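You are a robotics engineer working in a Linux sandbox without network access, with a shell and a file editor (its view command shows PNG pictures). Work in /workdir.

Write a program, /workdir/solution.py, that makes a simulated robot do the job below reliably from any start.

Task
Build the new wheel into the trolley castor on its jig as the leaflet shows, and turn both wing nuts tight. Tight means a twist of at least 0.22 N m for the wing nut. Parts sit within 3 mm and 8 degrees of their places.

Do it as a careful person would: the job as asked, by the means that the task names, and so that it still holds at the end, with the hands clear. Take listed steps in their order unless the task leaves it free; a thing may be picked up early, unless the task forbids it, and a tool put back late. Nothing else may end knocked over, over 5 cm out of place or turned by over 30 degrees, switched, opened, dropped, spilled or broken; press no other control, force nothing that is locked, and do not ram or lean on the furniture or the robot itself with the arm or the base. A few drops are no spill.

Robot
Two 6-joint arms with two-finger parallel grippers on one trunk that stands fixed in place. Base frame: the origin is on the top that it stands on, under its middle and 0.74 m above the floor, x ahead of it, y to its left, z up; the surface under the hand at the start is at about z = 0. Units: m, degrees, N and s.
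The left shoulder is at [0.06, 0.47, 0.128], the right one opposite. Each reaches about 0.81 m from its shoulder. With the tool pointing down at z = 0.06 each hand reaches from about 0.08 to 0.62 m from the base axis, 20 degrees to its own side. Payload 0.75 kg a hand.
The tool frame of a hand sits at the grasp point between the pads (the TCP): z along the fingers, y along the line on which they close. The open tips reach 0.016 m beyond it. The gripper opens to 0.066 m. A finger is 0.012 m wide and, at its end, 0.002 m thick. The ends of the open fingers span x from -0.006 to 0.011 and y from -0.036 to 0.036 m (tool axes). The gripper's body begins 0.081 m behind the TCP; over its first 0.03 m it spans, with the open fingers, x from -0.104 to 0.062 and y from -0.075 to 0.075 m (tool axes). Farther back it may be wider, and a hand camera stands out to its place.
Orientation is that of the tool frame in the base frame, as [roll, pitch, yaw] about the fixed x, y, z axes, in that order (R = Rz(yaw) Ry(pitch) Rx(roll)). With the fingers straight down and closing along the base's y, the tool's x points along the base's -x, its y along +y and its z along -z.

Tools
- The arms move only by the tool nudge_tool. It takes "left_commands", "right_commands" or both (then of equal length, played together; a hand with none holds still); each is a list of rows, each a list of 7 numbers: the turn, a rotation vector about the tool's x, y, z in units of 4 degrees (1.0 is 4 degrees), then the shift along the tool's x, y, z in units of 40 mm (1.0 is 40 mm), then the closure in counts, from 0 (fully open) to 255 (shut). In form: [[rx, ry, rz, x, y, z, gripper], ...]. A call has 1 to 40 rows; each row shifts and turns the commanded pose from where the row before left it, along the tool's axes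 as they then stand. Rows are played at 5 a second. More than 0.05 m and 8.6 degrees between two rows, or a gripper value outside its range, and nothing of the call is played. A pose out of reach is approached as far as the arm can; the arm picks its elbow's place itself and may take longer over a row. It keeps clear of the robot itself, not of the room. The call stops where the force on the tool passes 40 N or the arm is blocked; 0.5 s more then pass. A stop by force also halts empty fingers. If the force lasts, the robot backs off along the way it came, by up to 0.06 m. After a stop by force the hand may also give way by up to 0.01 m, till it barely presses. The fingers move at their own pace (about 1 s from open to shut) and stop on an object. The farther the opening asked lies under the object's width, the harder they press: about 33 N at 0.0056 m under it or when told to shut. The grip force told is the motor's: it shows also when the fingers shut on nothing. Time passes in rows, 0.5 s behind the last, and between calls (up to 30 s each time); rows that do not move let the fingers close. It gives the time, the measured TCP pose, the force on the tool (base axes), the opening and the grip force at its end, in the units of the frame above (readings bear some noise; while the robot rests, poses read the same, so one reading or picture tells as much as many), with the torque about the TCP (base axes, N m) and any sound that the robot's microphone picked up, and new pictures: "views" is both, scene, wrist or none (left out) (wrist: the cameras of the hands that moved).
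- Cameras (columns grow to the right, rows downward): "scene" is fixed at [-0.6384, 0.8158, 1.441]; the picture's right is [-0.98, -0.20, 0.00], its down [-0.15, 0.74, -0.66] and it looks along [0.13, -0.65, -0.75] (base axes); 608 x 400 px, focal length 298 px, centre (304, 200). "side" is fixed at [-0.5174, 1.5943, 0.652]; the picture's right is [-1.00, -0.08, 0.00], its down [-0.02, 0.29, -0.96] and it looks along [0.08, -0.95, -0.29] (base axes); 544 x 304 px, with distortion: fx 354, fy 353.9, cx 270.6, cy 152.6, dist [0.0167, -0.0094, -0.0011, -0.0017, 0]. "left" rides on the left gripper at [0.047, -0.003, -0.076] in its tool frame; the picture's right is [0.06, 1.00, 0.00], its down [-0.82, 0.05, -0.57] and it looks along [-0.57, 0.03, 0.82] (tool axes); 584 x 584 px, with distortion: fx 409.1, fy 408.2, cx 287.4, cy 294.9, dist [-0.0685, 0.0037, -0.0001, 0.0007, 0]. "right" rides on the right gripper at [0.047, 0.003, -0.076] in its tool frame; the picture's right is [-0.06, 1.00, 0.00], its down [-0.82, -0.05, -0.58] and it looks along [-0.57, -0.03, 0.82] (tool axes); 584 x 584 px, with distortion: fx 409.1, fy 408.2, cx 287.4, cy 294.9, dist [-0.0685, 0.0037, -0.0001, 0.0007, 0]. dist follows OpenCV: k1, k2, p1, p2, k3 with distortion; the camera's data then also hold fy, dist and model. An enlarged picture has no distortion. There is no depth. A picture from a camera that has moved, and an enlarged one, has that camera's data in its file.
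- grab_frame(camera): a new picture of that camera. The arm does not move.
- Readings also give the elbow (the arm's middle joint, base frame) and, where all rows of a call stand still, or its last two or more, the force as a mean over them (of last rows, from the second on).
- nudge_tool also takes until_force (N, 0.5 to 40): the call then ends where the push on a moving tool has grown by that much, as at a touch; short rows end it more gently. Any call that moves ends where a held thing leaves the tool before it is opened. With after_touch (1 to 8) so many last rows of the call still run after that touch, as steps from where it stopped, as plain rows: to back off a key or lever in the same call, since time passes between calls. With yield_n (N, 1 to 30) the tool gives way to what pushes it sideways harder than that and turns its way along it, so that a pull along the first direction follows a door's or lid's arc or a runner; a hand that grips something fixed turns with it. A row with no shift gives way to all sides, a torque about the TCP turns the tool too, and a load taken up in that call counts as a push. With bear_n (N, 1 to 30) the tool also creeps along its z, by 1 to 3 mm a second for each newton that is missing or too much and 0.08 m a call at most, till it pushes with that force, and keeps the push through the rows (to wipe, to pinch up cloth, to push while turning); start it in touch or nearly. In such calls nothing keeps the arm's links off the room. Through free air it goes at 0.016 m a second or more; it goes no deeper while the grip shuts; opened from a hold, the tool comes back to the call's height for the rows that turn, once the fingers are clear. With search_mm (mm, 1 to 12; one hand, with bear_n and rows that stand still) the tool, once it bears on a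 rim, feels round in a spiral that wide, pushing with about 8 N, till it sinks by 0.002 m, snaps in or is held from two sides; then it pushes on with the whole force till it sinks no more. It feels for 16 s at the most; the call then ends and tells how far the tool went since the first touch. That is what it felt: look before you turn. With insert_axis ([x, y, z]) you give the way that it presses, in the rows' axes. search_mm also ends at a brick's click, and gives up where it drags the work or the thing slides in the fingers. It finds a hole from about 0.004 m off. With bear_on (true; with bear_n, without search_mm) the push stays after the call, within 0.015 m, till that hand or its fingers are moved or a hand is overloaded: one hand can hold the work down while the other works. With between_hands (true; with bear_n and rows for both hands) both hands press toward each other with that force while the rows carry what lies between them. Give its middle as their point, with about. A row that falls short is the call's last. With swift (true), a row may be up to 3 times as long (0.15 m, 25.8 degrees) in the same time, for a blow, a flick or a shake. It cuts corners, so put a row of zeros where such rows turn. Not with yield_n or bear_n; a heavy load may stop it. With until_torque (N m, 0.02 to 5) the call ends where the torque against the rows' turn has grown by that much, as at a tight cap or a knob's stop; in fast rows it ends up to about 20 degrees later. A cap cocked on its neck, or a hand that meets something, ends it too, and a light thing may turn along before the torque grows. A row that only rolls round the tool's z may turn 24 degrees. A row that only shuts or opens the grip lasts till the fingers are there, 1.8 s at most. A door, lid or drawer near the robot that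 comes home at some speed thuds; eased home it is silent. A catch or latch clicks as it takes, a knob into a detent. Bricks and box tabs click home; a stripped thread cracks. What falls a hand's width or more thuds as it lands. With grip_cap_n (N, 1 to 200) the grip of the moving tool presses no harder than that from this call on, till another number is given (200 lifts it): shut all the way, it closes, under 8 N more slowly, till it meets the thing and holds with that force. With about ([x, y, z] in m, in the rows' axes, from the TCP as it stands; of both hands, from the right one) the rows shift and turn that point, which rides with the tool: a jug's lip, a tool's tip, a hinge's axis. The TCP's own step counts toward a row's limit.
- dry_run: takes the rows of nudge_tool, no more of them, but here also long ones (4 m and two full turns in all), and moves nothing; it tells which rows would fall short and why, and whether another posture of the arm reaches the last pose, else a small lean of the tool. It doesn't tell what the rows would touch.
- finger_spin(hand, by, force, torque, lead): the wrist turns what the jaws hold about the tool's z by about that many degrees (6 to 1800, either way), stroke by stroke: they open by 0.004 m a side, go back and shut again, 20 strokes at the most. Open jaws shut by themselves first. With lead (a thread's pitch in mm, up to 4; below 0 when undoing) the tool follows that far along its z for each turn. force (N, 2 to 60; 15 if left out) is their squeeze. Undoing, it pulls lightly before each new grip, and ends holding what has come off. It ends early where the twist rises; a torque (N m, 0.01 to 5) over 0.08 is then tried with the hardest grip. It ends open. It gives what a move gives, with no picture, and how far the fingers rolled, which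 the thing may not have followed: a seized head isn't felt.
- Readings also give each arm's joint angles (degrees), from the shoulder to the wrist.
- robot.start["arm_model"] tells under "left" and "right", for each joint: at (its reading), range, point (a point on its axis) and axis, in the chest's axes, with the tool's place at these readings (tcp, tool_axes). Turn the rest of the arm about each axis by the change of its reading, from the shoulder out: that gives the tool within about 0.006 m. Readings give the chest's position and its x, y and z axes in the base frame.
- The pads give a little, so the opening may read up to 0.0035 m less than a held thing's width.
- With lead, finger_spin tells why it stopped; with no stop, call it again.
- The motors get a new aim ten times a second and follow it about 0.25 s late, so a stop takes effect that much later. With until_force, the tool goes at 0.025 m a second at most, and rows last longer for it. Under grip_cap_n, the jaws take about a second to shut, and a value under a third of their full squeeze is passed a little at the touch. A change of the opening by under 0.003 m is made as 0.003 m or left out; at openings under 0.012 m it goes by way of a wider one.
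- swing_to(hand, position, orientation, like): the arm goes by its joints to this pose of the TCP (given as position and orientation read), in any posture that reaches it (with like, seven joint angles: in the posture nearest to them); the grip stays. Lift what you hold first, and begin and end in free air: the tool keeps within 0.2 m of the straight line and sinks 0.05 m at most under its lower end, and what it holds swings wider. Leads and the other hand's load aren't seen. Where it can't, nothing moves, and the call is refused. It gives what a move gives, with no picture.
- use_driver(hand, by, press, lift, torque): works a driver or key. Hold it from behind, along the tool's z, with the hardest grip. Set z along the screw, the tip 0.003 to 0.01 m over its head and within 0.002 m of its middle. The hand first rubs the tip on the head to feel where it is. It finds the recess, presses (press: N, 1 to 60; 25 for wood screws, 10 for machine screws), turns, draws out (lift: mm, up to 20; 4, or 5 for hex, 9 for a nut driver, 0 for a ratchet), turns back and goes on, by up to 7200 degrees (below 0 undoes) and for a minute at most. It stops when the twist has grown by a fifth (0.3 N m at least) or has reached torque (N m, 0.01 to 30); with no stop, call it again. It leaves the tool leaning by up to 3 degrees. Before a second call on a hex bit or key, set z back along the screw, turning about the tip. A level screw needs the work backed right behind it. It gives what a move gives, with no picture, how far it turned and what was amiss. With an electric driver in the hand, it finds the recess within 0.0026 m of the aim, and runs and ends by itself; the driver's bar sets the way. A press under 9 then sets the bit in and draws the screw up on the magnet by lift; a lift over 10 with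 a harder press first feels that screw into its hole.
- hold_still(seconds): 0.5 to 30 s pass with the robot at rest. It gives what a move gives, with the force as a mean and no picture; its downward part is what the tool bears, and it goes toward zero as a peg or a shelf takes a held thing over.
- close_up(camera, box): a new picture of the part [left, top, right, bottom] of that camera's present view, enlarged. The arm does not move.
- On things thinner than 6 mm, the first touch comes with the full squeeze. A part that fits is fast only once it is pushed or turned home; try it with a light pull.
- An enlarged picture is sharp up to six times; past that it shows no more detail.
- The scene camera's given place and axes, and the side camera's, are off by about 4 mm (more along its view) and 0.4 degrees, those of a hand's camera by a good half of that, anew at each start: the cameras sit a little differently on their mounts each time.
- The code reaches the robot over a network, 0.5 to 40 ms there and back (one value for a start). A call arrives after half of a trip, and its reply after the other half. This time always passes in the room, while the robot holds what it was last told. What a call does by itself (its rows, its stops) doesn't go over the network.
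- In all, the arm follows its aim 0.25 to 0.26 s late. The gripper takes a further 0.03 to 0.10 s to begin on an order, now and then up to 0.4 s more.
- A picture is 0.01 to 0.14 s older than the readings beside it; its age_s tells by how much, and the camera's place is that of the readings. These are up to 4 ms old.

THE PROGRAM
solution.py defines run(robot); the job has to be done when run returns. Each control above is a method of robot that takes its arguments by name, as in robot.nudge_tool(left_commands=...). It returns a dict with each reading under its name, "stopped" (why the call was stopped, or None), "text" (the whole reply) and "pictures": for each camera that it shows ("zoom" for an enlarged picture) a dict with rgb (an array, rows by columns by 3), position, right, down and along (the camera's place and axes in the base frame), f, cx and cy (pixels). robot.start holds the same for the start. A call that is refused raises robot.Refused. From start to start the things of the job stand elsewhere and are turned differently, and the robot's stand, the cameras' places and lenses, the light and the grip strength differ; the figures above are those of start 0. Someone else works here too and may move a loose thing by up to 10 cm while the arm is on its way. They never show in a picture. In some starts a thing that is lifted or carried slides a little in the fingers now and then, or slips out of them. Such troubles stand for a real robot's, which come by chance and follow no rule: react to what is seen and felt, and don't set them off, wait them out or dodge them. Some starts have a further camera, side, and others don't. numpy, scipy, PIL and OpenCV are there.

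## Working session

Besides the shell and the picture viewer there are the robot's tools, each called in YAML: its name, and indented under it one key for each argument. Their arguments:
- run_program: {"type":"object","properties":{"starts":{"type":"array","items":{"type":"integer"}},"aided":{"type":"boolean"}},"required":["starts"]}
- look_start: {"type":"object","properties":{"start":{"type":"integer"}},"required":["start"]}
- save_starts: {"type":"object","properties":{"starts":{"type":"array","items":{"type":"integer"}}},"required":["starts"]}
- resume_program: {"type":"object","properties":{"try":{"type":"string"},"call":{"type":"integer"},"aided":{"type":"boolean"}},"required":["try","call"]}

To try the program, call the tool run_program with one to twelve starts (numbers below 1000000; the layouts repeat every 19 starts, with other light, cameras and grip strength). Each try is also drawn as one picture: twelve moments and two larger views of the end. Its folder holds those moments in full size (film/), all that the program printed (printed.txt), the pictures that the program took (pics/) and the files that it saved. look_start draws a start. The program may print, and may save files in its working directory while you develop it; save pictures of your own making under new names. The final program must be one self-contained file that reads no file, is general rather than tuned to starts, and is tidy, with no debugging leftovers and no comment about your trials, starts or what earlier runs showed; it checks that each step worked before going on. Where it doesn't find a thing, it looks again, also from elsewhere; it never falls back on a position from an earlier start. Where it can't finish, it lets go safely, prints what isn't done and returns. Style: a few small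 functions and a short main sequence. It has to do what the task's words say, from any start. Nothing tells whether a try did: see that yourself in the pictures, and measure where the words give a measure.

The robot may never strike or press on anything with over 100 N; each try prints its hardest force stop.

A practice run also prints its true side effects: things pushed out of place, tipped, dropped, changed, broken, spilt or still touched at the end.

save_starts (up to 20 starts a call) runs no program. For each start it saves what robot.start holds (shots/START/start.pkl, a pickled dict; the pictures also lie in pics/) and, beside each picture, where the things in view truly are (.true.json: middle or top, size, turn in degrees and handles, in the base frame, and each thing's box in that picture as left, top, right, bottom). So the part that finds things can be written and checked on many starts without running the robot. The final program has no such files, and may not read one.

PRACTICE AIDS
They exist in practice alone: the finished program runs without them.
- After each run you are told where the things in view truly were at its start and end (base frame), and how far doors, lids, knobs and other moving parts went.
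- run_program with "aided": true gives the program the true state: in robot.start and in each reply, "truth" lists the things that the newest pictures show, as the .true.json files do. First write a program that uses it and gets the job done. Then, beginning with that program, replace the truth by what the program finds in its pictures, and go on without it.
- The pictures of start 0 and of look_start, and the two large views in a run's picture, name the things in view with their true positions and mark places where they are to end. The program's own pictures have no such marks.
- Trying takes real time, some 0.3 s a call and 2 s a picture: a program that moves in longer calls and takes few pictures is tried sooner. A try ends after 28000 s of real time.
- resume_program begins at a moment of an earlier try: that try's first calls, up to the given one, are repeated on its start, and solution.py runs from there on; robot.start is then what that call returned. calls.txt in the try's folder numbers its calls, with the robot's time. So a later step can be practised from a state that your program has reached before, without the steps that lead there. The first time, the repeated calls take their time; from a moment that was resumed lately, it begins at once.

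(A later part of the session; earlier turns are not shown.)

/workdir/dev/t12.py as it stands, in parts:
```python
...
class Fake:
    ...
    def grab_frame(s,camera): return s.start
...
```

```bash
cd /workdir && cmp solution.py /tmp/final_041.py && echo same; sed -n 596,940p solution.py
```

```text
same
PAD = np.array([2.0, 0.0, 12.0]) * MM     # the middle of the pads' ends, in the tool frame
FINGER_END = 15.7 * MM


class Trouble(Exception):
    """A step did not work, but can be tried again."""


class InTheWay(Trouble):
    """The robot's own body bars a move."""


class Stuck(Exception):
    """The job cannot be finished."""


def finger_outline(opening):
    """The edges of both fingers, each with the finger on the same hand of its tangent."""
    edges = [((8.4, 0, 15.7), (-2.0, 0, 15.7), 8), ((-2.0, 0, 15.7), (-18.6, 4.6, -30), 24),
             ((13.0, 13.1, -10), (7.9, 2.1, 15.7), 20)]
    rows = []
    for side in (-1, 1):
        for a, b, count in edges:
            ends = [(np.array(end) + [0, opening / MM / 2, 0]) * [1, side, 1] for end in (a, b)]
            rows.append(line(*ends[::side], count + 2)[1:-1])
    return lambda eye: np.vstack(rows)


def picture_camera(picture):
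    axes = np.stack([picture["right"], picture["down"], picture["along"]], 1)
    return Pose(squared_up(axes), picture["position"])


class Arm:
    """One arm. Its poses are true ones: the joints' offsets and friction are allowed for here."""

    JOINTS = [0, 1, 3, 4, 5, 6]
    SOFTNESS = np.radians(1) / np.array([5.4, 5.4, 4.3, 2.2, 2.2, 0.3])     # a joint's give per N m

    def __init__(self, robot, name):
        self.robot, self.name = robot, name
        start = robot.start
        model, chest = start["arm_model"][name], np.array(start["chest position"])
        self.home_angles = np.radians(model["at"])[self.JOINTS]
        self.limits = np.radians(model["range"])[self.JOINTS]
        self.points = np.array(model["point"])[self.JOINTS] + chest
        self.axes = unit(np.array(model["axis"])[self.JOINTS])
        self.home = Pose(squared_up(np.transpose(model["tool_axes"])), model["tcp"] + chest)
        self.shoulder = self.points[1]
        self.side = np.sign(self.shoulder[1])
        self.offsets = np.zeros(6)      # true joint angles less read ones
        self.lag = np.zeros(6)          # commanded joint angles less read ones
        self.closure = 0.0
        self.neutral = np.zeros(2)
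        self.read(start)
        # The camera's pose in the tool frame: as it is known from the fingers alone, and as it is known best.
        self.first_mount = self.mount = self.tool.inverse() @ picture_camera(start["pictures"][name])

    # kinematics

    def chain(self, angles):
        """The tool's pose and its Jacobian."""
        R, t, points, axes = np.eye(3), np.zeros(3), [], []
        for point, axis, angle in zip(self.points, self.axes, angles - self.home_angles):
            points.append(R @ point + t)
            axes.append(R @ axis)
            R = R @ turn(axis * angle)
            t = points[-1] - R @ point
        pose = Pose(R, t) @ self.home
        return pose, np.vstack([np.cross(axes, pose.t - points).T, np.transpose(axes)])

    def solve(self, pose, angles):
        """The joint angles near the given ones for a pose, and by how much they miss it."""
        for _ in range(30):
            reached, jacobian = self.chain(angles)
            miss = reached.step_to(pose)
            if norm(miss) < 1e-5:
                break
            step = np.linalg.solve(jacobian.T @ jacobian + 1e-5 * np.eye(6), jacobian.T @ miss)
            angles = angles + step * min(1, 0.4 / np.abs(step).max())
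        return angles, norm(miss)

    def posture(self, pose, care=1.0):
        """The read joint angles for a true pose, or None where it is not within reach, by margins scaled by `care`."""
        outward = pose.t - 0.2 * pose.axis - self.shoulder
        if norm(outward) > 0.598:
            return None
        angles = np.radians([-self.side * heading(outward), 10, 80, 0, 85, 0])
        across = self.chain(angles)[0].R.T @ pose.R[:, 0]
        angles[5] = np.radians(heading(across)) * np.sign(self.axes[5] @ self.home.axis)
        angles, miss = self.solve(pose, angles)
        angles = np.radians(wrap(np.degrees(angles - self.offsets)))
        margin = care * np.radians([5, 4, 10, 70, 4, 4])
        inside = np.all(angles > self.limits[:, 0] + margin) and np.all(angles < self.limits[:, 1] - margin)
        return angles if miss < 1e-3 and inside and angles[4] > 0.1 + 0.15 * care else None

    def read(self, reply):
        self.reply = reply
        rotation = Rotation.from_euler("xyz", reply[f"{self.name}_orientation"], degrees=True).as_matrix()
        angles = np.radians(reply[f"{self.name}_joint angles"])[self.JOINTS]
        self.angles = self.solve(Pose(rotation, reply[f"{self.name}_position"]), angles)[0]
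        self.opening = reply[f"{self.name}_grip_width"]
        self.force = np.array(reply[f"{self.name}_contact_force"])
        self.torque = np.array(reply[f"{self.name}_wrist_torque"])

    @property
    def tool(self):
        return self.chain(self.angles + self.offsets)[0]

    @property
    def wrist(self):
        """The last joint's angle; it grows as the tool turns about its z."""
        return float(np.degrees(self.angles[5]) * np.sign(self.axes[5] @ self.home.axis))

    @property
    def holding(self):
        return self.closure > 250 and self.opening > 5 * MM

    def distance(self, point):
        return norm((point - self.shoulder)[:2])

    # motion

    def play(self, angles):
        """How far each joint's command has to lead for the joint to move at all."""
        return np.radians([0.15, 1.5 * self.distance(self.chain(angles)[0].t), 0.28, 0.1, 0.08, 0.03])

    def rows(self, path):
        """The rows that lead from the first of these joint angles through the others."""
        poses = [self.chain(angles)[0] for angles in path]
        steps = [a.inverse() @ b for a, b in zip(poses, poses[1:])]
        return [np.r_[np.degrees(turn_of(step.R)) / 4, step.t / 0.04, self.closure].tolist() for step in steps]

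    def follow(self, path):
        """Lead the joints through these read angles, a row for each."""
        origin, before, lag = self.angles, self.angles, self.lag
        commands = [before + lag]
        for angles in path:
            play = self.play(angles)
            lag = np.clip(lag + 20 * (angles - before), -play, play)
            commands.append(angles + lag)
            before = angles
        self.send(self.rows(commands))
        moved = self.angles - origin
        trailing = (np.abs(moved) > play + 0.003) & (len(path) < 3)
        lag = np.where(trailing, np.sign(moved) * play, np.clip(before + lag - self.angles, -play, play))
        self.lag = 0 * lag if self.reply["stopped"] else lag

    def send(self, rows, **options):
        rows = [[float(value) for value in row] for row in rows]
        self.read(self.robot.nudge_tool(**{f"{self.name}_commands": rows}, views="none", **options))

    def glide(self, pose, pace=30 * MM):
        """Go straight to a pose, by `pace` a row at the most. Tells whether nothing stopped the arm."""
        goal, start = self.posture(pose, 0.4), self.tool
        if goal is None:
            raise Trouble(f"the {self.name} arm cannot reach {pose.t.round(3)}")
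        origin, swing = self.angles, np.degrees(np.abs(goal - self.angles))
        degrees = max(swing[0] + swing[5], swing[1:5].sum() / 2, swing[3:5].sum())
        count = max(norm(pose.t - start.t) / pace, degrees / 6)
        if count > 3:
            shares = np.linspace(0, 1, int(np.ceil(count * 1.3)) + 2)[1:]
            shares = shares - 0.3 * np.sin(2 * np.pi * shares) / (2 * np.pi)
        else:
            shares = np.linspace(0, 1, int(np.ceil(count + 1e-6)) + 1)[1:]
        path = []
        for share in shares:
            between = origin + share * (goal - origin) + self.offsets
            target = Pose(self.chain(between)[0].R, start.t + share * (pose.t - start.t))
            path.append(self.solve(target, between)[0] - self.offsets)
        for first in range(0, len(path), 40):
            piece = path[first:first + 40]
            self.follow(piece)
            if self.reply["stopped"]:
                return False
            short = norm(self.chain(piece[-1])[0].t - self.chain(self.angles)[0].t)
            if "would meet" in self.reply["text"] and short > 8 * MM:
                raise InTheWay(f"the {self.name} arm would meet the robot")
        return True

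    def raised(self, pose, point, rise):
        """The pose from which `settle` comes down by `rise` to a pose."""
        out = (pose(point) - self.shoulder) * [1, 1, 0]
        R = turn(0.75 * rise * np.cross(out, UP) / (out @ out)) @ pose.R
        return Pose(R, pose(point) + rise * UP - R @ point)

    def settle(self, pose, point=PAD, across=0.5 * MM, guided=-np.inf, stride=2.5 * MM, patience=3):
        """Bring a point of the tool over its place in a pose and down to it. Returns how far above it stays.

        Only the shoulder lowers it and only light joints steer it, so that a touch does not push it aside.
        It waits to be centred before it sinks to the height `guided`, and below that it is no longer steered.
        It gives up after `patience` strides without headway, where it presses hard, or where it is stopped.
        """
        stalls = rounds = 0
        while True:
            tool, jacobian = self.chain(self.angles + self.offsets)
            miss = np.r_[pose(point) - tool(point), tool.step_to(pose)[3:]]
            high, aside, over = -miss[2], norm(miss[:2]), tool(point)[2] - guided
            steered = over > 0
            there = high < 0.7 * MM or stalls >= patience
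            sinking = not there and not (steered and over < 9 * MM and aside > across + over / 20 and rounds < 6)
            rounds += not sinking
            if there and (not steered or aside < across or rounds > 3) or self.force[2] > 17:
                return high
            miss *= (0.65 if aside < MM else 0.85) * steered
            miss[2] = -min(high, stride) * sinking
            jacobian[:3] += np.cross(jacobian[3:].T, tool.R @ point).T
            joints = [3, 4, 5] + [1] * bool(sinking) + [0] * bool(abs(miss[3:] @ jacobian[3:, 3]) > 0.009)
            weights = np.array([1, 1, 1 if sinking else 0, 0.01, 0.01, 0.01])
            step = np.zeros(6)
            step[joints] = np.linalg.lstsq(weights[:, None] * jacobian[:, joints], weights * miss, rcond=None)[0]
            self.follow([self.angles + step * min(1, 0.03 / max(np.abs(step).max(), 1e-9))])
            if self.reply["stopped"]:
                return self.tool(point)[2] - pose(point)[2]
            if sinking:
                stalls = stalls + 1 if self.tool(point)[2] - tool(point)[2] > 0.3 * miss[2] else 0

    def bear(self, pose, force):
        """Aim at a pose, with each joint's command leading by as much as it takes to bear a force there."""
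        give = self.SOFTNESS[:, None] * self.chain(self.angles)[1][:3].T
        goal = self.solve(pose, self.angles + self.offsets)[0] - self.offsets
        self.send(self.rows(np.linspace(self.angles - give @ self.force, goal - give @ force, 4)))
        self.lag = np.zeros(6)

    def ease(self):
        """Stop pressing down, without leaving the place."""
        for load in (16, 5):
            if self.force[2] > load + 5:
                self.bear(self.tool, load * UP)

    def spread(self, opening):
        """Let the fingers go to this opening during the next move."""
        self.closure = float(np.clip(255 * (1 - opening / OPENING), 0, 255))

    def grip(self, opening, **options):
        self.spread(opening)
        self.send([[0] * 6 + [self.closure]], **options)

    # sight

    def view_of(self, picture):
        view = View(picture, self.tool @ self.mount, self.neutral)
        view.hide_fingers(self.tool, self.opening)
        return view

    def look(self):
        return self.view_of(self.robot.grab_frame(camera=self.name)["pictures"][self.name])

    def look_closely(self, point, width):
        """An enlarged picture of what lies within `width` round a point."""
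        lens = self.robot.start["pictures"][self.name]
        local = (self.tool @ self.mount).inverse()(point)
        flat, size = local[:2] / local[2], min(lens["rgb"].shape[:2])
        middle = flat * (1 + lens["dist"][0] * (flat @ flat)) * lens["f"] + [lens["cx"], lens["cy"]]
        half = int(np.clip(width * lens["f"] / local[2], size / 6, size - 2) / 2)
        column, row = (int(value) for value in np.clip(middle, half, size - 1 - half))
        box = [column - half, row - half, column + half, row + half]
        return self.view_of(self.robot.close_up(camera=self.name, box=box)["pictures"]["zoom"])

    def find_mount(self):
        """Correct the camera's place on the hand by where it sees the fingers, and its colours by the table."""
        picture = self.robot.grab_frame(camera=self.name)["pictures"][self.name]
        view = self.view_of(picture)
        spots = plan_grid(self.tool.t * [1, 1, 0] + 0.1 * X, 0.2, 0.01).reshape(-1, 3)
        pixels = view.pixels(spots[view.shows(spots)])[:, None]
        self.neutral += [np.median(view.sample(colour, pixels)) for colour in (view.warmth, view.green)]
        view = View(picture, self.mount)
        darkness = -np.log(view.rgb.max(2) + 25) / 2
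        reaches, doubt = (6, 4, 2, 1, 0.5, 0.4), (3, 3, 3, 0.01, 0.01, 0.01)
        fingers = fit(view, finger_outline(self.opening), Pose(), reaches, doubt, darkness)
        if fingers.support > 0.6:
            self.first_mount = self.mount = fingers.inverse() @ self.mount
        return fingers.support > 0.6


# ---------------------------------------------------------------- getting one's bearings

SAFE = 0.135        # the height of the tool on its ways


def hand_axes(yaw, pitch=0.0, roll=0.0):
    """Fingers down, with the camera looking toward `yaw`; a positive pitch makes it look steeper."""
    return about(UP, yaw) @ about(Y, pitch) @ about(X, roll) @ DOWN


def viewpoint(arm, point, distance, axes, slant=23.0):
    """The tool's pose from which its camera sees a point at a distance, `slant` off the fingers' line."""
    return Pose(axes, point - axes @ (arm.mount.t + distance * about(Y, -slant)[:, 2]))


def outward(arm, point):
    return heading(point - arm.shoulder)


def lifted(arm, pose, height):
    """The pose at a height or above it, drawn in toward the shoulder as far as that takes."""
    inward = unit((arm.shoulder - pose.t) * [1, 1, 0])
    for care, step in product((1, 0.4), range(0, 60, 4)):
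        above = pose.moved(UP * max(height - pose.t[2], 0) + inward * step * MM)
        if arm.posture(above, care) is not None:
            break
    return above


def go(arm, pose, pace=30 * MM):
    if not arm.glide(pose, pace):
        raise Trouble(f"the {arm.name} arm was {arm.reply['stopped']}")


def rise(arm, height, pace=30 * MM):
    """Lift the hand straight up. After pressing, the first move may only take the load off."""
    here = arm.tool
    for _ in range(3):
        if arm.tool.t[2] < height - 7 * MM:
            go(arm, lifted(arm, here, height), pace)


def stand_off(arm):
    """Take the hand away from trunk and shoulder without turning the wrist."""
    place = np.array([0.2, arm.side * 0.2, max(arm.tool.t[2], SAFE)])
    go(arm, Pose(about(UP, outward(arm, place) - outward(arm, arm.tool.t)) @ arm.tool.R, place))


def travel(arm, pose):
    """Go to a pose over the top of everything, and round the robot where that is in the way."""
    way = arm.tool.step_to(pose)
    if norm(way[:2]) > 12 * MM or norm(way[3:]) > 0.2:
        rise(arm, SAFE)
        try:
            go(arm, lifted(arm, pose, SAFE))
        except InTheWay:
            stand_off(arm)
            go(arm, lifted(arm, pose, SAFE))
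        if pose.t[2] >= SAFE:
            return
    go(arm, pose)


def park(arm):
    place = np.array([0.22, arm.side * 0.40, 0.19])
    travel(arm, Pose(hand_axes(0, 10), place))


def hide_built(view, jig, built):
    for kind, pose in built:
```

```bash
cd /workdir && sed -n 1030,1510p solution.py
```

```text
        raise Trouble("the jig was not found")
    return jig


# ---------------------------------------------------------------- finding parts

CELL = 4 * MM
TABLE = plan_grid(np.array([0.2, 0.0, 0.0]), 0.68, CELL)[110:240]
CORNERS = ((25, 75, -80), (-25, 75, -80), (-102, 22, -93), (-114, 22, -116), (62, 10, -72), (22, 30, -30))
BODY = np.array([(x, side * y, z) for side in (-1, 1) for x, y, z in CORNERS]) * MM     # the hand, in the tool frame


class Bench:
    """The arms, and what they know of the table."""

    def __init__(self, robot):
        self.robot = robot
        self.arms = [Arm(robot, "left"), Arm(robot, "right")]
        self.jig = None
        self.built = []         # the parts on the jig, with their poses in its frame
        self.busy = None        # the arm that is not parked
        self.left = None        # where the part of the present step was left lying
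        self.tried = []         # the places that were inspected since a part was last found for sure
        self.misses = []        # the tool poses in which a grip failed
        self.attempt = 0        # how often the present step has been begun anew
        self.forget()

    def forget(self):
        self.views = []         # wide pictures of the table
        self.room = np.zeros(TABLE.shape[:2], np.float32)       # how far bare table extends round each cell

    def remember(self, view):
        warmth, green = (np.abs(cv2.GaussianBlur(colour, (0, 0), 2)) for colour in (view.warmth, view.green))
        bare = view.sample((warmth < 0.075) * (green < 0.06) * view.free, view.pixels(TABLE))
        self.room = cv2.distanceTransform(bare | (self.room > 0), cv2.DIST_L2, 5) * CELL
        self.views.append(view)

    def room_at(self, point):
        cell = np.round((point - TABLE[0, 0])[:2] / CELL).astype(int)
        return self.room[tuple(np.clip(cell, 0, np.array(self.room.shape) - 1))]

    def relief(self, points):
        """How high the jig and what is built on it stand at these points."""
        x, y, _ = self.jig.inverse()(np.reshape(points, (-1, 3))).T / MM
        blocks = JIG_BLOCKS + PLATE_BLOCKS * any(kind is PLATE for kind, _ in self.built)
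        tops = [top * MM * ((x > x0) & (x < x1) & (y > y0) & (y < y1)) for x0, x1, y0, y1, top in blocks]
        tops += [(pose.t[2] + kind.height) * (np.hypot(x * MM - pose.t[0], y * MM) < kind.radius)
                 for kind, pose in self.built if kind is not PLATE]
        return np.max(tops, 0)

    def may_lie_loose(self, kind, point):
        """Whether a part with its middle at a point would neither sit on a pin nor float over the jig."""
        pinned = kind is not PLATE and any(norm((point - self.pin(x))[:2]) < 8 * MM for x in (AXLE, STUD))
        ground = np.percentile(self.relief(plan_grid(point, kind.radius, kind.radius / 4)), 80)
        return not pinned and (ground == 0 or point[2] < ground + kind.radius + 6 * MM)

    def use(self, arm):
        if self.busy not in (None, arm):
            park(self.busy)
        self.busy = arm

    def pin(self, x, z=TIP):
        return self.jig((x * MM, 0, z * MM))

    def arm_for(self, point, goal=None):
        """The arm nearest to a point, or of those that reach it the one nearest to a goal."""
        able = [arm for arm in self.arms if arm.distance(point) < 0.555]
        if able and goal is not None:
            return min(able, key=lambda arm: arm.distance(goal))
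        return min(self.arms, key=lambda arm: arm.distance(point))


def elbow_room(arm, pose):
    """How far the hand's body stays from the axes of the trunk and of its own shoulder."""
    return min(np.linalg.norm((pose(BODY) - column)[:, :2], axis=1).min() for column in (0 * UP, arm.shoulder))


def clears_robot(arm, pose, spare):
    """Whether the robot lets the arm come down to a pose, with some room to spare."""
    if elbow_room(arm, pose) > 0.15:
        return True
    column = min((0 * UP, arm.shoulder), key=lambda column: norm(column - pose.t))
    pose = pose.moved(spare * unit((column - pose.t) * [1, 1, 0]))
    start, above, there = (arm.posture(step) for step in (lifted(arm, arm.tool, SAFE), lifted(arm, pose, SAFE), pose))
    if above is None or there is None:
        return False
    rows = arm.rows([arm.angles, *np.linspace(arm.angles if start is None else start, above, 5), there])
    return "meet" not in arm.robot.dry_run(**{f"{arm.name}_commands": rows})["text"]


def awkwardness(bench, arm, pose):
    """The cost of a pose: for a wound-up wrist, and for the hand's body near robot, leaflet, jig or boards."""
    angles, body, room = arm.posture(pose), pose(BODY), elbow_room(arm, pose)
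    if angles is None or room < 0.05 or body[:, 2].min() < 8 * MM:
        return np.inf
    bare = np.array([bench.room_at(point) for point in body])
    leaflet = max((body[:, 0] - 0.4 * body[:, 2] - np.maximum(np.abs(body[:, 1]) - 0.4, bare)).max() - 0.33, 0)
    jig = np.all(np.abs(bench.jig.inverse()(body)) < [0.12, 0.06, 0.09], axis=1).sum()
    boards = np.sum((body[:, 2] < 24 * MM) & (bare < 12 * MM))
    return 0.15 * angles[5] ** 2 + 0.3 * angles[3] ** 2 + 60 * leaflet + 60 * max(0.1 - room, 0) + 2 * (jig + boards)


def easiest(bench, arm, poses, cost=lambda pose: 0):
    """The pose of least cost, or None where none is in reach."""
    costs = [awkwardness(bench, arm, pose) + cost(pose) for pose in poses]
    poses = [poses[i] for i in np.argsort(costs) if np.isfinite(costs[i])]
    return next((pose for pose in poses if clears_robot(arm, pose, max(6 - bench.attempt, 1) * MM)), None)


def survey(bench, near):
    """Take wide pictures of the table, the nearest to a point first."""
    aside = 0.03 * (bench.attempt > 0) * about(UP, 137 * bench.attempt) @ X
    spots = [aside + (x, side * y, 0.01) for side in (1, -1)
             for x, y in ((0.27, 0.26), (0.33, 0.39), (0.34, 0.15), (0.15, 0.15), (0.14, 0.31), (0.30, 0.04),
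                          (0.17, 0.03), (0.05, 0.22), (0.30, 0.54))]
    spots.sort(key=lambda spot: norm(spot - near))
    for spot in [near] + [spot for spot in spots if norm(spot - near) > 0.04]:
        arm = bench.arm_for(spot)
        pose = viewpoint(arm, spot * [1, 1, 0], 0.3, hand_axes(outward(arm, spot), 12), 20)
        if arm.posture(pose) is not None:
            bench.use(arm)
            if not arm.holding:
                arm.spread(OPENING)
            travel(arm, pose)
            view = arm.look()
            bench.remember(view)
            yield view


def leaflet_share(view, point, radius):
    """How much of what lies round a point at the table's back has not the colour of table or wood."""
    if point[0] < 0.34:
        return 0
    ring = point + np.vstack([circle(radius / MM + gap, 0, count=24)[:, :3] for gap in (8, 16, 24)]) * MM
    ring = ring[view.shows(ring)]
    return np.mean(view.sample(view.warmth, view.pixels(ring)[:, None]) < -0.1) if len(ring) >= 12 else 1


def candidates(bench, view, kind):
    """The middles of what may be loose parts of a kind in a wide picture, each with its promise."""
    hide_built(view, bench.jig, bench.built)
    found = []
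    for point in blobs(view, kind, bench.jig):
        paper = leaflet_share(view, point, kind.radius)
        on_robot = point[0] < -0.06 or norm(point) < 0.07 or min(arm.distance(point) for arm in bench.arms) < 0.11
        pose = None if on_robot or paper > 0.5 else recognise(view, kind, point, 0.3 * kind.radius + 5 * MM)
        if pose and promise(kind, pose) > 0.44 + 0.6 * paper:
            found.append((promise(kind, pose), pose(kind.middle)))
    return found


def hide_twin(bench, view, kind):
    """Leave out the part that was built in last, if it is of the same kind."""
    hide_built(view, bench.jig, [part for part in bench.built[-1:] if part[0] is kind])


def strays(bench, kind, x):
    """Candidates for a part that fell onto the jig, round a place along it. Likely ones go before those in store."""
    middle = bench.pin(x, 40)
    arm = bench.arm_for(middle)
    bench.use(arm)
    arm.spread(OPENING)
    axes = hand_axes(outward(arm, middle) + wrap(50 * bench.attempt - 50, 130), 18)
    travel(arm, lifted(arm, viewpoint(arm, middle, 0.22, axes, 20), SAFE))
    view = arm.look_closely(middle, 0.17)
    hide_twin(bench, view, kind)
    poses = []
    for spot in plan_grid(middle, 0.064, 0.032).reshape(-1, 3):
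        tops = bench.relief(plan_grid(spot, 0.016, 0.004))
        for low, high in ((5, 27), (27, 52), (52, 70)):
            level = tops[(tops > low * MM) & (tops < high * MM)]
            if len(level):
                poses.append(recognise(view, kind, np.r_[spot[:2], np.median(level) + kind.height / 2], 18 * MM))
    found = [(promise(kind, pose), pose(kind.middle)) for pose in poses if pose]
    return [(support + 0.5 * (support > 0.58), point) for support, point in found
            if support > 0.44 and bench.may_lie_loose(kind, point)]


def inspect(bench, arm, kind, point, aside):
    """Look closely at where a part's middle may be, with the hand turned about `aside` from its present way.

    Returns the arm, its picture and the part's pose, or None.
    """
    bench.use(arm)
    highest = bench.relief(plan_grid(point, 0.056, 0.004)).max()
    height = max(kind.height / 2 + 48 * MM + 0.7 * kind.radius, highest + 32 * MM - point[2])
    turns = [hand_axes(outward(arm, point) - arm.side * yaw, pitch) for yaw in range(10, 360, 30) for pitch in (0, 20)]
    pose = easiest(bench, arm, [Pose(R, point - height * R[:, 2]) for R in turns],
                   lambda pose: abs(abs(wrap(pose.yaw - arm.tool.yaw)) - aside) / 100 + (180 - pose.tilt) / 5)
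    if pose is None:
        return None
    arm.spread(OPENING)
    travel(arm, pose)
    view = arm.look_closely(point, 2 * kind.radius + 55 * MM)
    hide_twin(bench, view, kind)
    part = identify(view, kind, point)
    return (arm, view, part) if part and bench.may_lie_loose(kind, part(kind.middle)) else None


def leads(bench, kind, near):
    """Lists of candidates: where the part was left and from the pictures at hand, then from each new picture."""
    left = [] if bench.left is None else [(2, bench.left)] * 2
    yield left + [found for view in bench.views for found in candidates(bench, view, kind)]
    for looks, view in enumerate(survey(bench, near)):
        found = candidates(bench, view, kind)
        if bench.attempt and looks == (0 if norm(near - bench.jig.t) < 0.14 else 4):
            found += strays(bench, kind, AXLE) + strays(bench, kind, 50)
        yield found


def find(bench, kind, near, goal):
    """Find a loose part, beginning near a point.

    What a new picture shows at a place that was inspected in vain gets a second look, from another side.
    """
    pool = []
    for looks, more in enumerate(leads(bench, kind, near)):
        pool = sorted(pool + more, key=lambda found: found[0])
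        while pool and pool[-1][0] > 0.59 - 0.05 * looks:
            support, point = pool.pop()
            before = sum(norm((point - other)[:2]) < 8 * MM for other in bench.tried)
            if before < (2 if support > 0.55 else 1):
                bench.tried.append(point)
                found = inspect(bench, bench.arm_for(point, goal), kind, point, 75 * before)
                if found:
                    return found
    bench.left, bench.tried = None, []
    raise Trouble(f"no {kind.name} was found")


def free_spot(bench, arms, room):
    """A place of bare table within easy reach of the given arms."""
    near = np.array([0.18, 0.0, 0.0]) if len(arms) > 1 else np.array([0.12, 0.18 * arms[0].side, 0.0])
    reaches = np.array([np.linalg.norm((TABLE - arm.shoulder)[..., :2], axis=2) for arm in arms])
    usable = (reaches.max(0) < (0.545 if len(arms) > 1 else 0.47)) & (reaches.min(0) > 0.26)
    usable &= (np.abs(TABLE[..., 0] - 0.19) < 0.15) & (np.linalg.norm(TABLE, axis=2) > 0.11)
    strain = 0.5 * np.maximum(reaches.max(0) - 0.42, 0) + 0.05 * np.linalg.norm(TABLE - near, axis=2)
    strain += (len(arms) == 1) * np.maximum(0.2 - np.linalg.norm(TABLE, axis=2), 0)
    for looks, _ in enumerate(chain([None], survey(bench, near))):
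        wanted = room + max(30 - 10 * looks, 0) * MM
        worth = np.where(usable & (bench.room > wanted), np.minimum(bench.room, room + 50 * MM) - strain, -np.inf)
        if np.isfinite(worth.max()):
            return TABLE.reshape(-1, 3)[worth.argmax()]
    raise Trouble("no free place on the table was found")


# ---------------------------------------------------------------- taking and setting down

GAP = 4 * MM            # between a part and each finger before they shut
LEANS = (38.0, -47.0)   # how far the hand can pitch close to the table


def is_toppled(kind, part):
    """Whether a part has to be set upright first."""
    return part.tilt > (25 if kind in (WASHER, BEARING) else 45)


def by_hub(kind, axes):
    """Whether fingers that stand so to a nut close on its hub, not on its wings."""
    return kind is NUT and abs(axes[0, 1]) < 0.8


def span(kind, held):
    """How wide a part is between the fingers."""
    return 20 * MM if by_hub(kind, held.R.T) else kind.width


def in_hand(kind, axes):
    """The pose in the tool frame of a part that is gripped with the tool's axes standing so to its own."""
    ends = np.array([0.5 * MM if kind is NUT else 3 * MM, 0, FINGER_END])
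    if by_hub(kind, axes):
        return Pose(axes, UP * 4 * MM - axes @ (ends + 2.5 * MM * X)).inverse()
    return Pose(axes, UP * kind.hold - axes @ ends).inverse()


def righting_grips(kind, part, share):
    """Grips on a toppled part with the hand leaning toward its top, so that a lean the other way rights it."""
    waist, pad = part(UP * (12.3 * MM if kind is NUT else kind.height / 2)), np.array([2.5, 0, 13.0]) * MM
    leans, top = (26, 26), part.axis
    if kind is NUT:
        across = np.cross(UP, part.R[:, 0])
        leans, top = LEANS, across * np.copysign(1, across @ top)
    turns = [hand_axes(heading(top) + yaw, share * lean) for yaw, lean in zip((0, 180), leans)]
    if kind is NUT:
        turns = [align(R[:, 1], part.R[:, 0] * np.sign(part.R[:, 0] @ R[:, 1])) @ R for R in turns]
    return [Pose(R, waist - R @ pad).inverse() @ part for R in turns]


def hub_grips(nut, yaws, lean):
    """Grips on the hub of a toppled nut, for where there is no room at its wings."""
    turns = [hand_axes(nut.yaw + yaw, pitch) for yaw in yaws for pitch in {lean, -lean}]
    return [Pose(R, nut(4.5 * MM * UP) - R @ [3 * MM, 0, 9.5 * MM]).inverse() @ nut for R in turns]


def makeshift_grips(kind, part):
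    """Sets of grips that serve to right a part or to move it to a better place; the best set comes first."""
    across = [(0, 20, 160, 180, 200, 340), (40, 140, 220, 320)] * (kind is NUT)
    if is_toppled(kind, part):
        return ([righting_grips(kind, part, share) for share in (1, 0.75, 0.5, 0, -0.5, -0.75)]
                + [hub_grips(part, yaws, lean) for yaws in across for lean in (0, 15, 30)])
    return [[in_hand(kind, hand_axes(yaw, pitch)) for yaw in yaws for pitch in {lean, -lean}]
            for lean in (0, 15, 30) for yaws in [kind.yaws] + across]


def beside(width, points):
    """Points at both fingers that hold a part, from their x, their distance from the pad and from its end (mm)."""
    one = np.array(list(points)) * [MM, MM, -MM] + [0, width / 2, FINGER_END]
    return np.vstack([one, one * [1, -1, 1]])


def hindrance(bench, kind, part, pose):
    """By how many mm the jig stands in the way of the fingers or of the camera. A like grip that failed counts too."""
    finger = ((x, y, z) for z in range(0, 50, 8) for y in (1 + z / 10, 4 + z / 4, 7 + z / 2.3)
              for x in np.linspace(-2 - z / 2.7, 8.5 + z / 5, 4))
    sight = ((3 + z / 2.5, 3, z) for z in range(12, 70, 6))
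    points = pose(np.vstack([beside(span(kind, pose.inverse() @ part), finger), beside(0, sight)]))
    tops = bench.relief(points)
    alike = sum(1 if pose.axis @ miss.axis > 0.97 else 0.6 for miss in bench.misses
                if norm(pose(PAD) - miss(PAD)) < 10 * MM and abs(pose.R[:, 1] @ miss.R[:, 1]) > 0.85)
    return np.max((tops - points[:, 2])[tops > 0], initial=0) / MM + 4 * alike ** 2


def clutter(view, kind, part):
    """A cost of tool poses, for edges in the picture where the fingers come down."""
    def cost(pose):
        room = beside(span(kind, pose.inverse() @ part), product(range(-5, 12, 2), range(1, 12), (0, 8)))
        return 12 * float(view.sample(edges, view.pixels(pose(room))[:, None]).mean())

    view.hide(kind.hull(part), 1.5 * MM)
    tone = cv2.GaussianBlur(view.tone, (0, 0), 0.5 * MM * view.scale(part.t))
    slope = np.linalg.norm(np.dstack(np.gradient(tone, axis=(0, 1))), axis=2) * MM * view.scale(part.t)
    edges = (np.clip(slope / 0.05 - 0.4, 0, 1) * view.free).astype(np.float32)
    return cost


def sighting_pose(kind, pose):
    """From a tool pose that holds a part on a pin's tip, the one from which the camera sees that tip."""
    aside = {WHEEL: 0 * X, PLATE: 33 * MM * Y}.get(kind, (kind.radius + 6 * MM) * X)
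    return pose.moved(12 * MM * UP - pose.R @ aside * [1, 1, 0])


def placing(bench, arm, kind, held, x, spare=0.0):
    """The best tool pose that holds a part at the height of the pins' tips with some reach to spare, or None."""
    def in_reach(pose):
        farther = pose.moved(spare * unit(pose.t - arm.shoulder))
        steps = sighting_pose(kind, farther), farther.moved(22 * MM * UP)
        return all(arm.posture(step) is not None for step in steps)

    yaws = (0,) if kind is PLATE else range(0, 360, 15)
    poses = [bench.jig @ on_jig(x, TIP, yaw) @ held.inverse() for yaw in yaws]
    return easiest(bench, arm, list(filter(in_reach, poses)),
                   lambda pose: 3 * (kind is not NUT) * (pose.R[:, 1] @ bench.jig.R[:, 0]) ** 4)


def proper_grips(bench, arm, kind, x):
    """Sets of grips with which an upright part can go straight to its pin; the best set comes first."""
    spare = min(7 + 4 * bench.attempt, 20) * MM
    for pitch in (0,) if kind is NUT else (0, -8, 8):
        grips = [in_hand(kind, hand_axes(yaw, pitch)) for yaw in kind.yaws]
        groups = [[held] for held in grips] if kind is PLATE else [grips]
        yield [held for group in groups if placing(bench, arm, kind, group[0], x, spare) for held in group]


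def choose_grip(bench, arm, view, kind, part, x):
    """How a part is to lie in the hand, and whether it can go straight to its pin like that."""
    crowding = clutter(view, kind, part)
    for allowed, ready in product((5, 9, 14, 30, 90), (False,) if is_toppled(kind, part) else (True, False)):
        for grips in proper_grips(bench, arm, kind, x) if ready else makeshift_grips(kind, part):
            poses = [part @ held.inverse() for held in grips]
            poses = [pose for pose in poses if hindrance(bench, kind, part, pose) < allowed
                     and (ready or arm.posture(pose.moved(25 * MM * UP)) is not None)]
            pose = easiest(bench, arm, poses, lambda pose: crowding(pose) + 0.7 * hindrance(bench, kind, part, pose))
            if pose:
                return pose.inverse() @ part, ready
    raise Trouble(f"the {kind.name} is out of reach")


def follow_up(view, kind, pose, slack):
    """The pose of a part that is thought to lie within `slack` of a pose, or None."""
    part = home_in(view, kind, pose, slack)
    good = merit(part) > 0.55
    if np.degrees(norm(np.cross(part.axis, pose.axis))) < 2.5:
        level = Pose(align(part.axis, pose.axis) @ part.R, part.t)
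        level = level.moved(part(UP * kind.height) - level(UP * kind.height))
        part = refine(view, kind, level, 0.3, (1, 1, 1, 0.05, 0.05, 3))
    return part if good else None


def let_go(arm, kind, height):
    """Open the fingers a little and lift the hand to a height."""
    arm.ease()
    arm.grip(max(kind.width, arm.opening) + 2 * GAP)
    rise(arm, height, 12 * MM)


def take(bench, arm, kind, part, held):
    """Pick a part up. Returns its pose in the tool frame. Till it has worked, the grip counts as a miss."""
    clear, planned = max(kind.height - kind.hold, 4 * MM) + 9 * MM, part @ held.inverse()
    bench.misses.append(planned)
    bench.use(arm)
    arm.spread(span(kind, held) + 2 * GAP + 4 * MM * is_toppled(kind, part))
    travel(arm, planned.moved((clear + 5 * MM) * UP))
    part = follow_up(arm.look_closely(part(kind.middle), 2 * kind.radius + 25 * MM), kind, part, 5 * MM)
    if part is None:
        raise Trouble(f"the {kind.name} is no longer where it was")
    bench.tried, pose = [], part @ held.inverse()
    if arm.posture(pose) is None or arm.posture(arm.raised(pose, PAD, clear)) is None:
        pose = planned.moved(pose(PAD) - planned(PAD))
    arm.glide(arm.raised(pose, PAD, clear))
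    arm.settle(pose, across=0.8 * MM, stride=3.5 * MM, patience=2)
    arm.ease()
    least = 6 * MM if by_hub(kind, held.R.T) else kind.width - 4.5 * MM
    held = arm.tool.inverse() @ part
    held.t[1] -= held(UP * kind.hold)[1]
    arm.grip(0)
    for view in bench.views:
        view.hide(kind.hull(part), 4 * MM)
    gripped = least < arm.opening < kind.width + 1.5 * MM
    if not (gripped and arm.glide(lifted(arm, arm.tool, arm.tool.t[2] + 24 * MM), 5 * MM)):
        let_go(arm, kind, pose.t[2] + 30 * MM)
        raise Trouble(f"the {kind.name} did not come up in the fingers")
    bench.left = None
    bench.misses.pop()
    return held


def lowering(kind, held, spot, yaw):
    """The tool's pose that stands a held part on a spot, as upright as pitching the hand makes it."""
    if held.axis[2] > 0 and kind not in (NUT, PLATE):
        held = held @ Pose(about(X, 180), UP * kind.height)
    x, y, z = held.axis
    R = hand_axes(yaw, np.clip(heading((-z, x)) * (abs(y) < 0.55), min(LEANS), max(LEANS)))
    ends = np.array([(-2 * MM, 0, FINGER_END), (8.4 * MM, 0, FINGER_END)])
    foot = circle(9 if kind is NUT else kind.width / MM / 2, 0)[:, :3] * MM
    foot = held(np.vstack([foot, foot + min(kind.height, 9 * MM) * UP]))
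    return Pose(R, spot - R @ held.t * [1, 1, 0] - UP * ((np.vstack([ends, foot]) @ R[2]).min() + 2.5 * MM))


def set_down(bench, arm, kind, held, spot):
    """Stand a held part on the table; one that may fall over again, so that it is then easy to take."""
    def cost(pose):
        part = pose @ held
        again = min(awkwardness(bench, arm, part @ grip.inverse()) for grip in righting_grips(kind, part, 1))
        return min(again, 6) if part.tilt > 25 else 0

    poses = [lowering(kind, held, spot, yaw) for yaw in range(0, 360, 15)]
    pose = easiest(bench, arm, [pose for pose in poses if arm.posture(pose.moved(0.03 * UP)) is not None], cost)
    if pose is None:
        raise Trouble(f"the {kind.name} cannot be set down")
    bench.use(arm)
    travel(arm, arm.raised(pose, held.t, 12 * MM))
    arm.settle(pose, held.t, guided=np.inf, stride=2 * MM, patience=2)
    let_go(arm, kind, pose.t[2] + 35 * MM)


def fetch(bench, kind, x, near):
    """Get a part upright into a hand that reaches its pin. Returns that arm and the part's pose in its hand."""
    fitter = bench.arm_for(bench.pin(x))
    for _ in range(6):
        arm, view, part = find(bench, kind, near, bench.pin(x))
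        bench.left = part(kind.middle)
        if part.tilt < 2.5:
            part = flat_pose(part.t, part.yaw)
        held, ready = choose_grip(bench, arm, view, kind, part, x)
        if ready:
            return arm, take(bench, arm, kind, part, held)
        if is_toppled(kind, part):
            spot = free_spot(bench, [arm], 0.05)
        else:
            spot = free_spot(bench, [arm] if arm is fitter else [arm, fitter], kind.radius + 6 * MM)
        set_down(bench, arm, kind, take(bench, arm, kind, part, held), spot)
        near = bench.left = spot + kind.middle
    raise Trouble(f"the {kind.name} could not be got into the right grip")


# ---------------------------------------------------------------- putting parts on the pins

FIRM, LIGHT = 30.0, 7.0     # N as read: the push on a part that fits snugly, and on one that only caught on an edge


def tip_outline(eye):
```

```bash
cd /workdir && cp solution.py /workdir/final_041.py && cat > solution.py <<'EOF'
def run(robot):
    print(robot.start["text"])
    for camera in ("right", "left", "scene", "side"):
        robot.grab_frame(camera=camera)
    robot.close_up(camera="scene", box=[90, 130, 290, 280])
    robot.close_up(camera="side", box=[20, 90, 220, 240])
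EOF
```

```text
(no output)
```

resume_program:
  try: "041_start950"
  call: 1024
  aided: false

```text
start 950: the program ran to its end; ended at 1384 s after 6 calls; force stops 1, the hardest at 40 N; side effects: castor leaflet is still touched; picture: runs/042_start950/film.png
truly, at the start (base frame, m): castor fork middle [0.273, 0.055, 0.041], turned 137.0 degrees; thread guard middle [0.235, 0.331, 0.019], turned 88.0 degrees; thread guard middle [0.233, 0.241, 0.019], turned 88.0 degrees; ball bearing middle [0.326, 0.348, 0.02], turned 88.0 degrees; ball bearing middle [0.322, 0.218, 0.02], turned 88.0 degrees; brass spacer middle [0.383, 0.388, 0.007], turned -61.0 degrees; new trolley wheel middle [0.321, -0.183, 0.027], turned 91.0 degrees; fork side plate middle [0.318, -0.303, 0.026], turned 1.0 degrees; wing nut middle [0.159, -0.205, 0.01], turned -60.0 degrees; wing nut middle [0.148, -0.314, 0.01], turned 101.0 degrees; hub parts board middle [0.279, 0.285, 0.01], turned -92.0 degrees; castor leaflet middle [0.513, 0.035, 0.133], turned -88.0 degrees; wheel board middle [0.292, -0.239, 0.01], turned -89.0 degrees; special offer card middle [0.335, 0.224, -0.203], turned -89.0 degrees; small toilet gel bottle middle [0.316, -0.175, -0.171], turned -69.0 degrees; small dish liquid bottle middle [0.401, -0.174, -0.171], turned 41.0 degrees
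truly, at the end (base frame, m): castor fork middle [0.273, 0.055, 0.041], turned 137.0 degrees; thread guard middle [0.317, 0.014, 0.059], turned 17.0 degrees; new trolley wheel middle [0.317, 0.014, 0.043], turned 153.0 degrees; fork side plate middle [0.293, 0.037, 0.068], turned 137.0 degrees; flat washer middle [0.317, 0.014, 0.066], turned 83.0 degrees; wing nut middle [0.386, -0.078, 0.007], turned -91.0 degrees; wing nut middle [0.317, 0.014, 0.077], turned 32.0 degrees; castor leaflet middle [0.546, 0.043, 0.133], turned -89.0 degrees; wheel board middle [0.292, -0.239, 0.01], turned -89.0 degrees; hub parts board middle [0.278, 0.286, 0.01], turned -92.0 degrees; small dish liquid bottle middle [0.401, -0.174, -0.171], turned 41.0 degrees; small toilet gel bottle middle [0.316, -0.175, -0.171], turned -69.0 degrees; small floor cleaner bottle middle [0.486, -0.173, -0.171], turned -124.0 degrees; shelf ticket middle [0.3, -0.009, -0.222], turned -89.0 degrees; shelf ticket middle [0.338, 0.031, -0.222], turned -89.0 degrees; small toilet gel bottle middle [0.402, -0.27, -0.171], turned 111.0 degrees
t: 1384.4
left_position: [0.2255, 0.397, 0.1913]
left_orientation: [-179.5, -8.2, 178.9]
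left_contact_force: [-0.7, -0.5, -1.1]
left_wrist_torque: [0.0, -0.16, 0.01]
left_grip_width: 0.0659
left_grip_force: 0.0
left_joint angles: [20.3, -28.6, 0.0, 124.5, 3.2, 91.8, 19.0]
left_elbow: [-0.0261, 0.502, 0.42]
right_position: [0.3863, -0.0814, 0.1043]
right_orientation: [178.5, -31.0, 178.4]
right_contact_force: [0.4, 0.1, -0.2]
right_wrist_torque: [0.06, -0.25, -0.07]
right_grip_width: 0.05
right_grip_force: 0.1
right_joint angles: [41.6, 52.3, 0.0, 35.6, 23.8, 112.9, 48.8]
right_elbow: [0.2649, -0.2882, 0.264]
right joints allow a turn about the tool's z of: [120.0, -220.0]
chest position: [-0.0, 0.0, 0.128]
chest axes: [[1.0, 0.0, 0.0], [0.0, 1.0, 0.0], [0.0, 0.0, 1.0]]
stops so far: 1, the hardest at 40 N
stopped in row 6 (right hand): the force on the tool passed its limit at 40 N (the readings are from after the stop); the commanded pose is now the measured one
```

```bash
cd /workdir && cp final_041.py solution.py && ls -t runs | head -2 && R=$(ls -t runs | head -1) && cat runs/$R/printed.txt && ls runs/$R/pics
```

```text
042_start950
041_start950
t: 1384.4
left_position: [0.2255, 0.397, 0.1913]
left_orientation: [-179.5, -8.2, 178.9]
left_contact_force: [-0.7, -0.5, -1.1]
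left_wrist_torque: [0.0, -0.16, 0.01]
left_grip_width: 0.0659
left_grip_force: 0.0
left_joint angles: [20.3, -28.6, 0.0, 124.5, 3.2, 91.8, 19.0]
left_elbow: [-0.0261, 0.502, 0.42]
right_position: [0.3863, -0.0814, 0.1043]
right_orientation: [178.5, -31.0, 178.4]
right_contact_force: [0.4, 0.1, -0.2]
right_wrist_torque: [0.06, -0.25, -0.07]
right_grip_width: 0.05
right_grip_force: 0.1
right_joint angles: [41.6, 52.3, 0.0, 35.6, 23.8, 112.9, 48.8]
right_elbow: [0.2649, -0.2882, 0.264]
right joints allow a turn about the tool's z of: [120.0, -220.0]
chest position: [-0.0, 0.0, 0.128]
chest axes: [[1.0, 0.0, 0.0], [0.0, 1.0, 0.0], [0.0, 0.0, 1.0]]
stops so far: 1, the hardest at 40 N
stopped in row 6 (right hand): the force on the tool passed its limit at 40 N (the readings are from after the stop); the commanded pose is now the measured one
1088_right.json
1088_right.png
1089_left.json
1089_left.png
1090_scene.json
1090_scene.png
1091_side.json
1091_side.png
1092_zoom.json
1092_zoom.png
1093_zoom.json
1093_zoom.png
```

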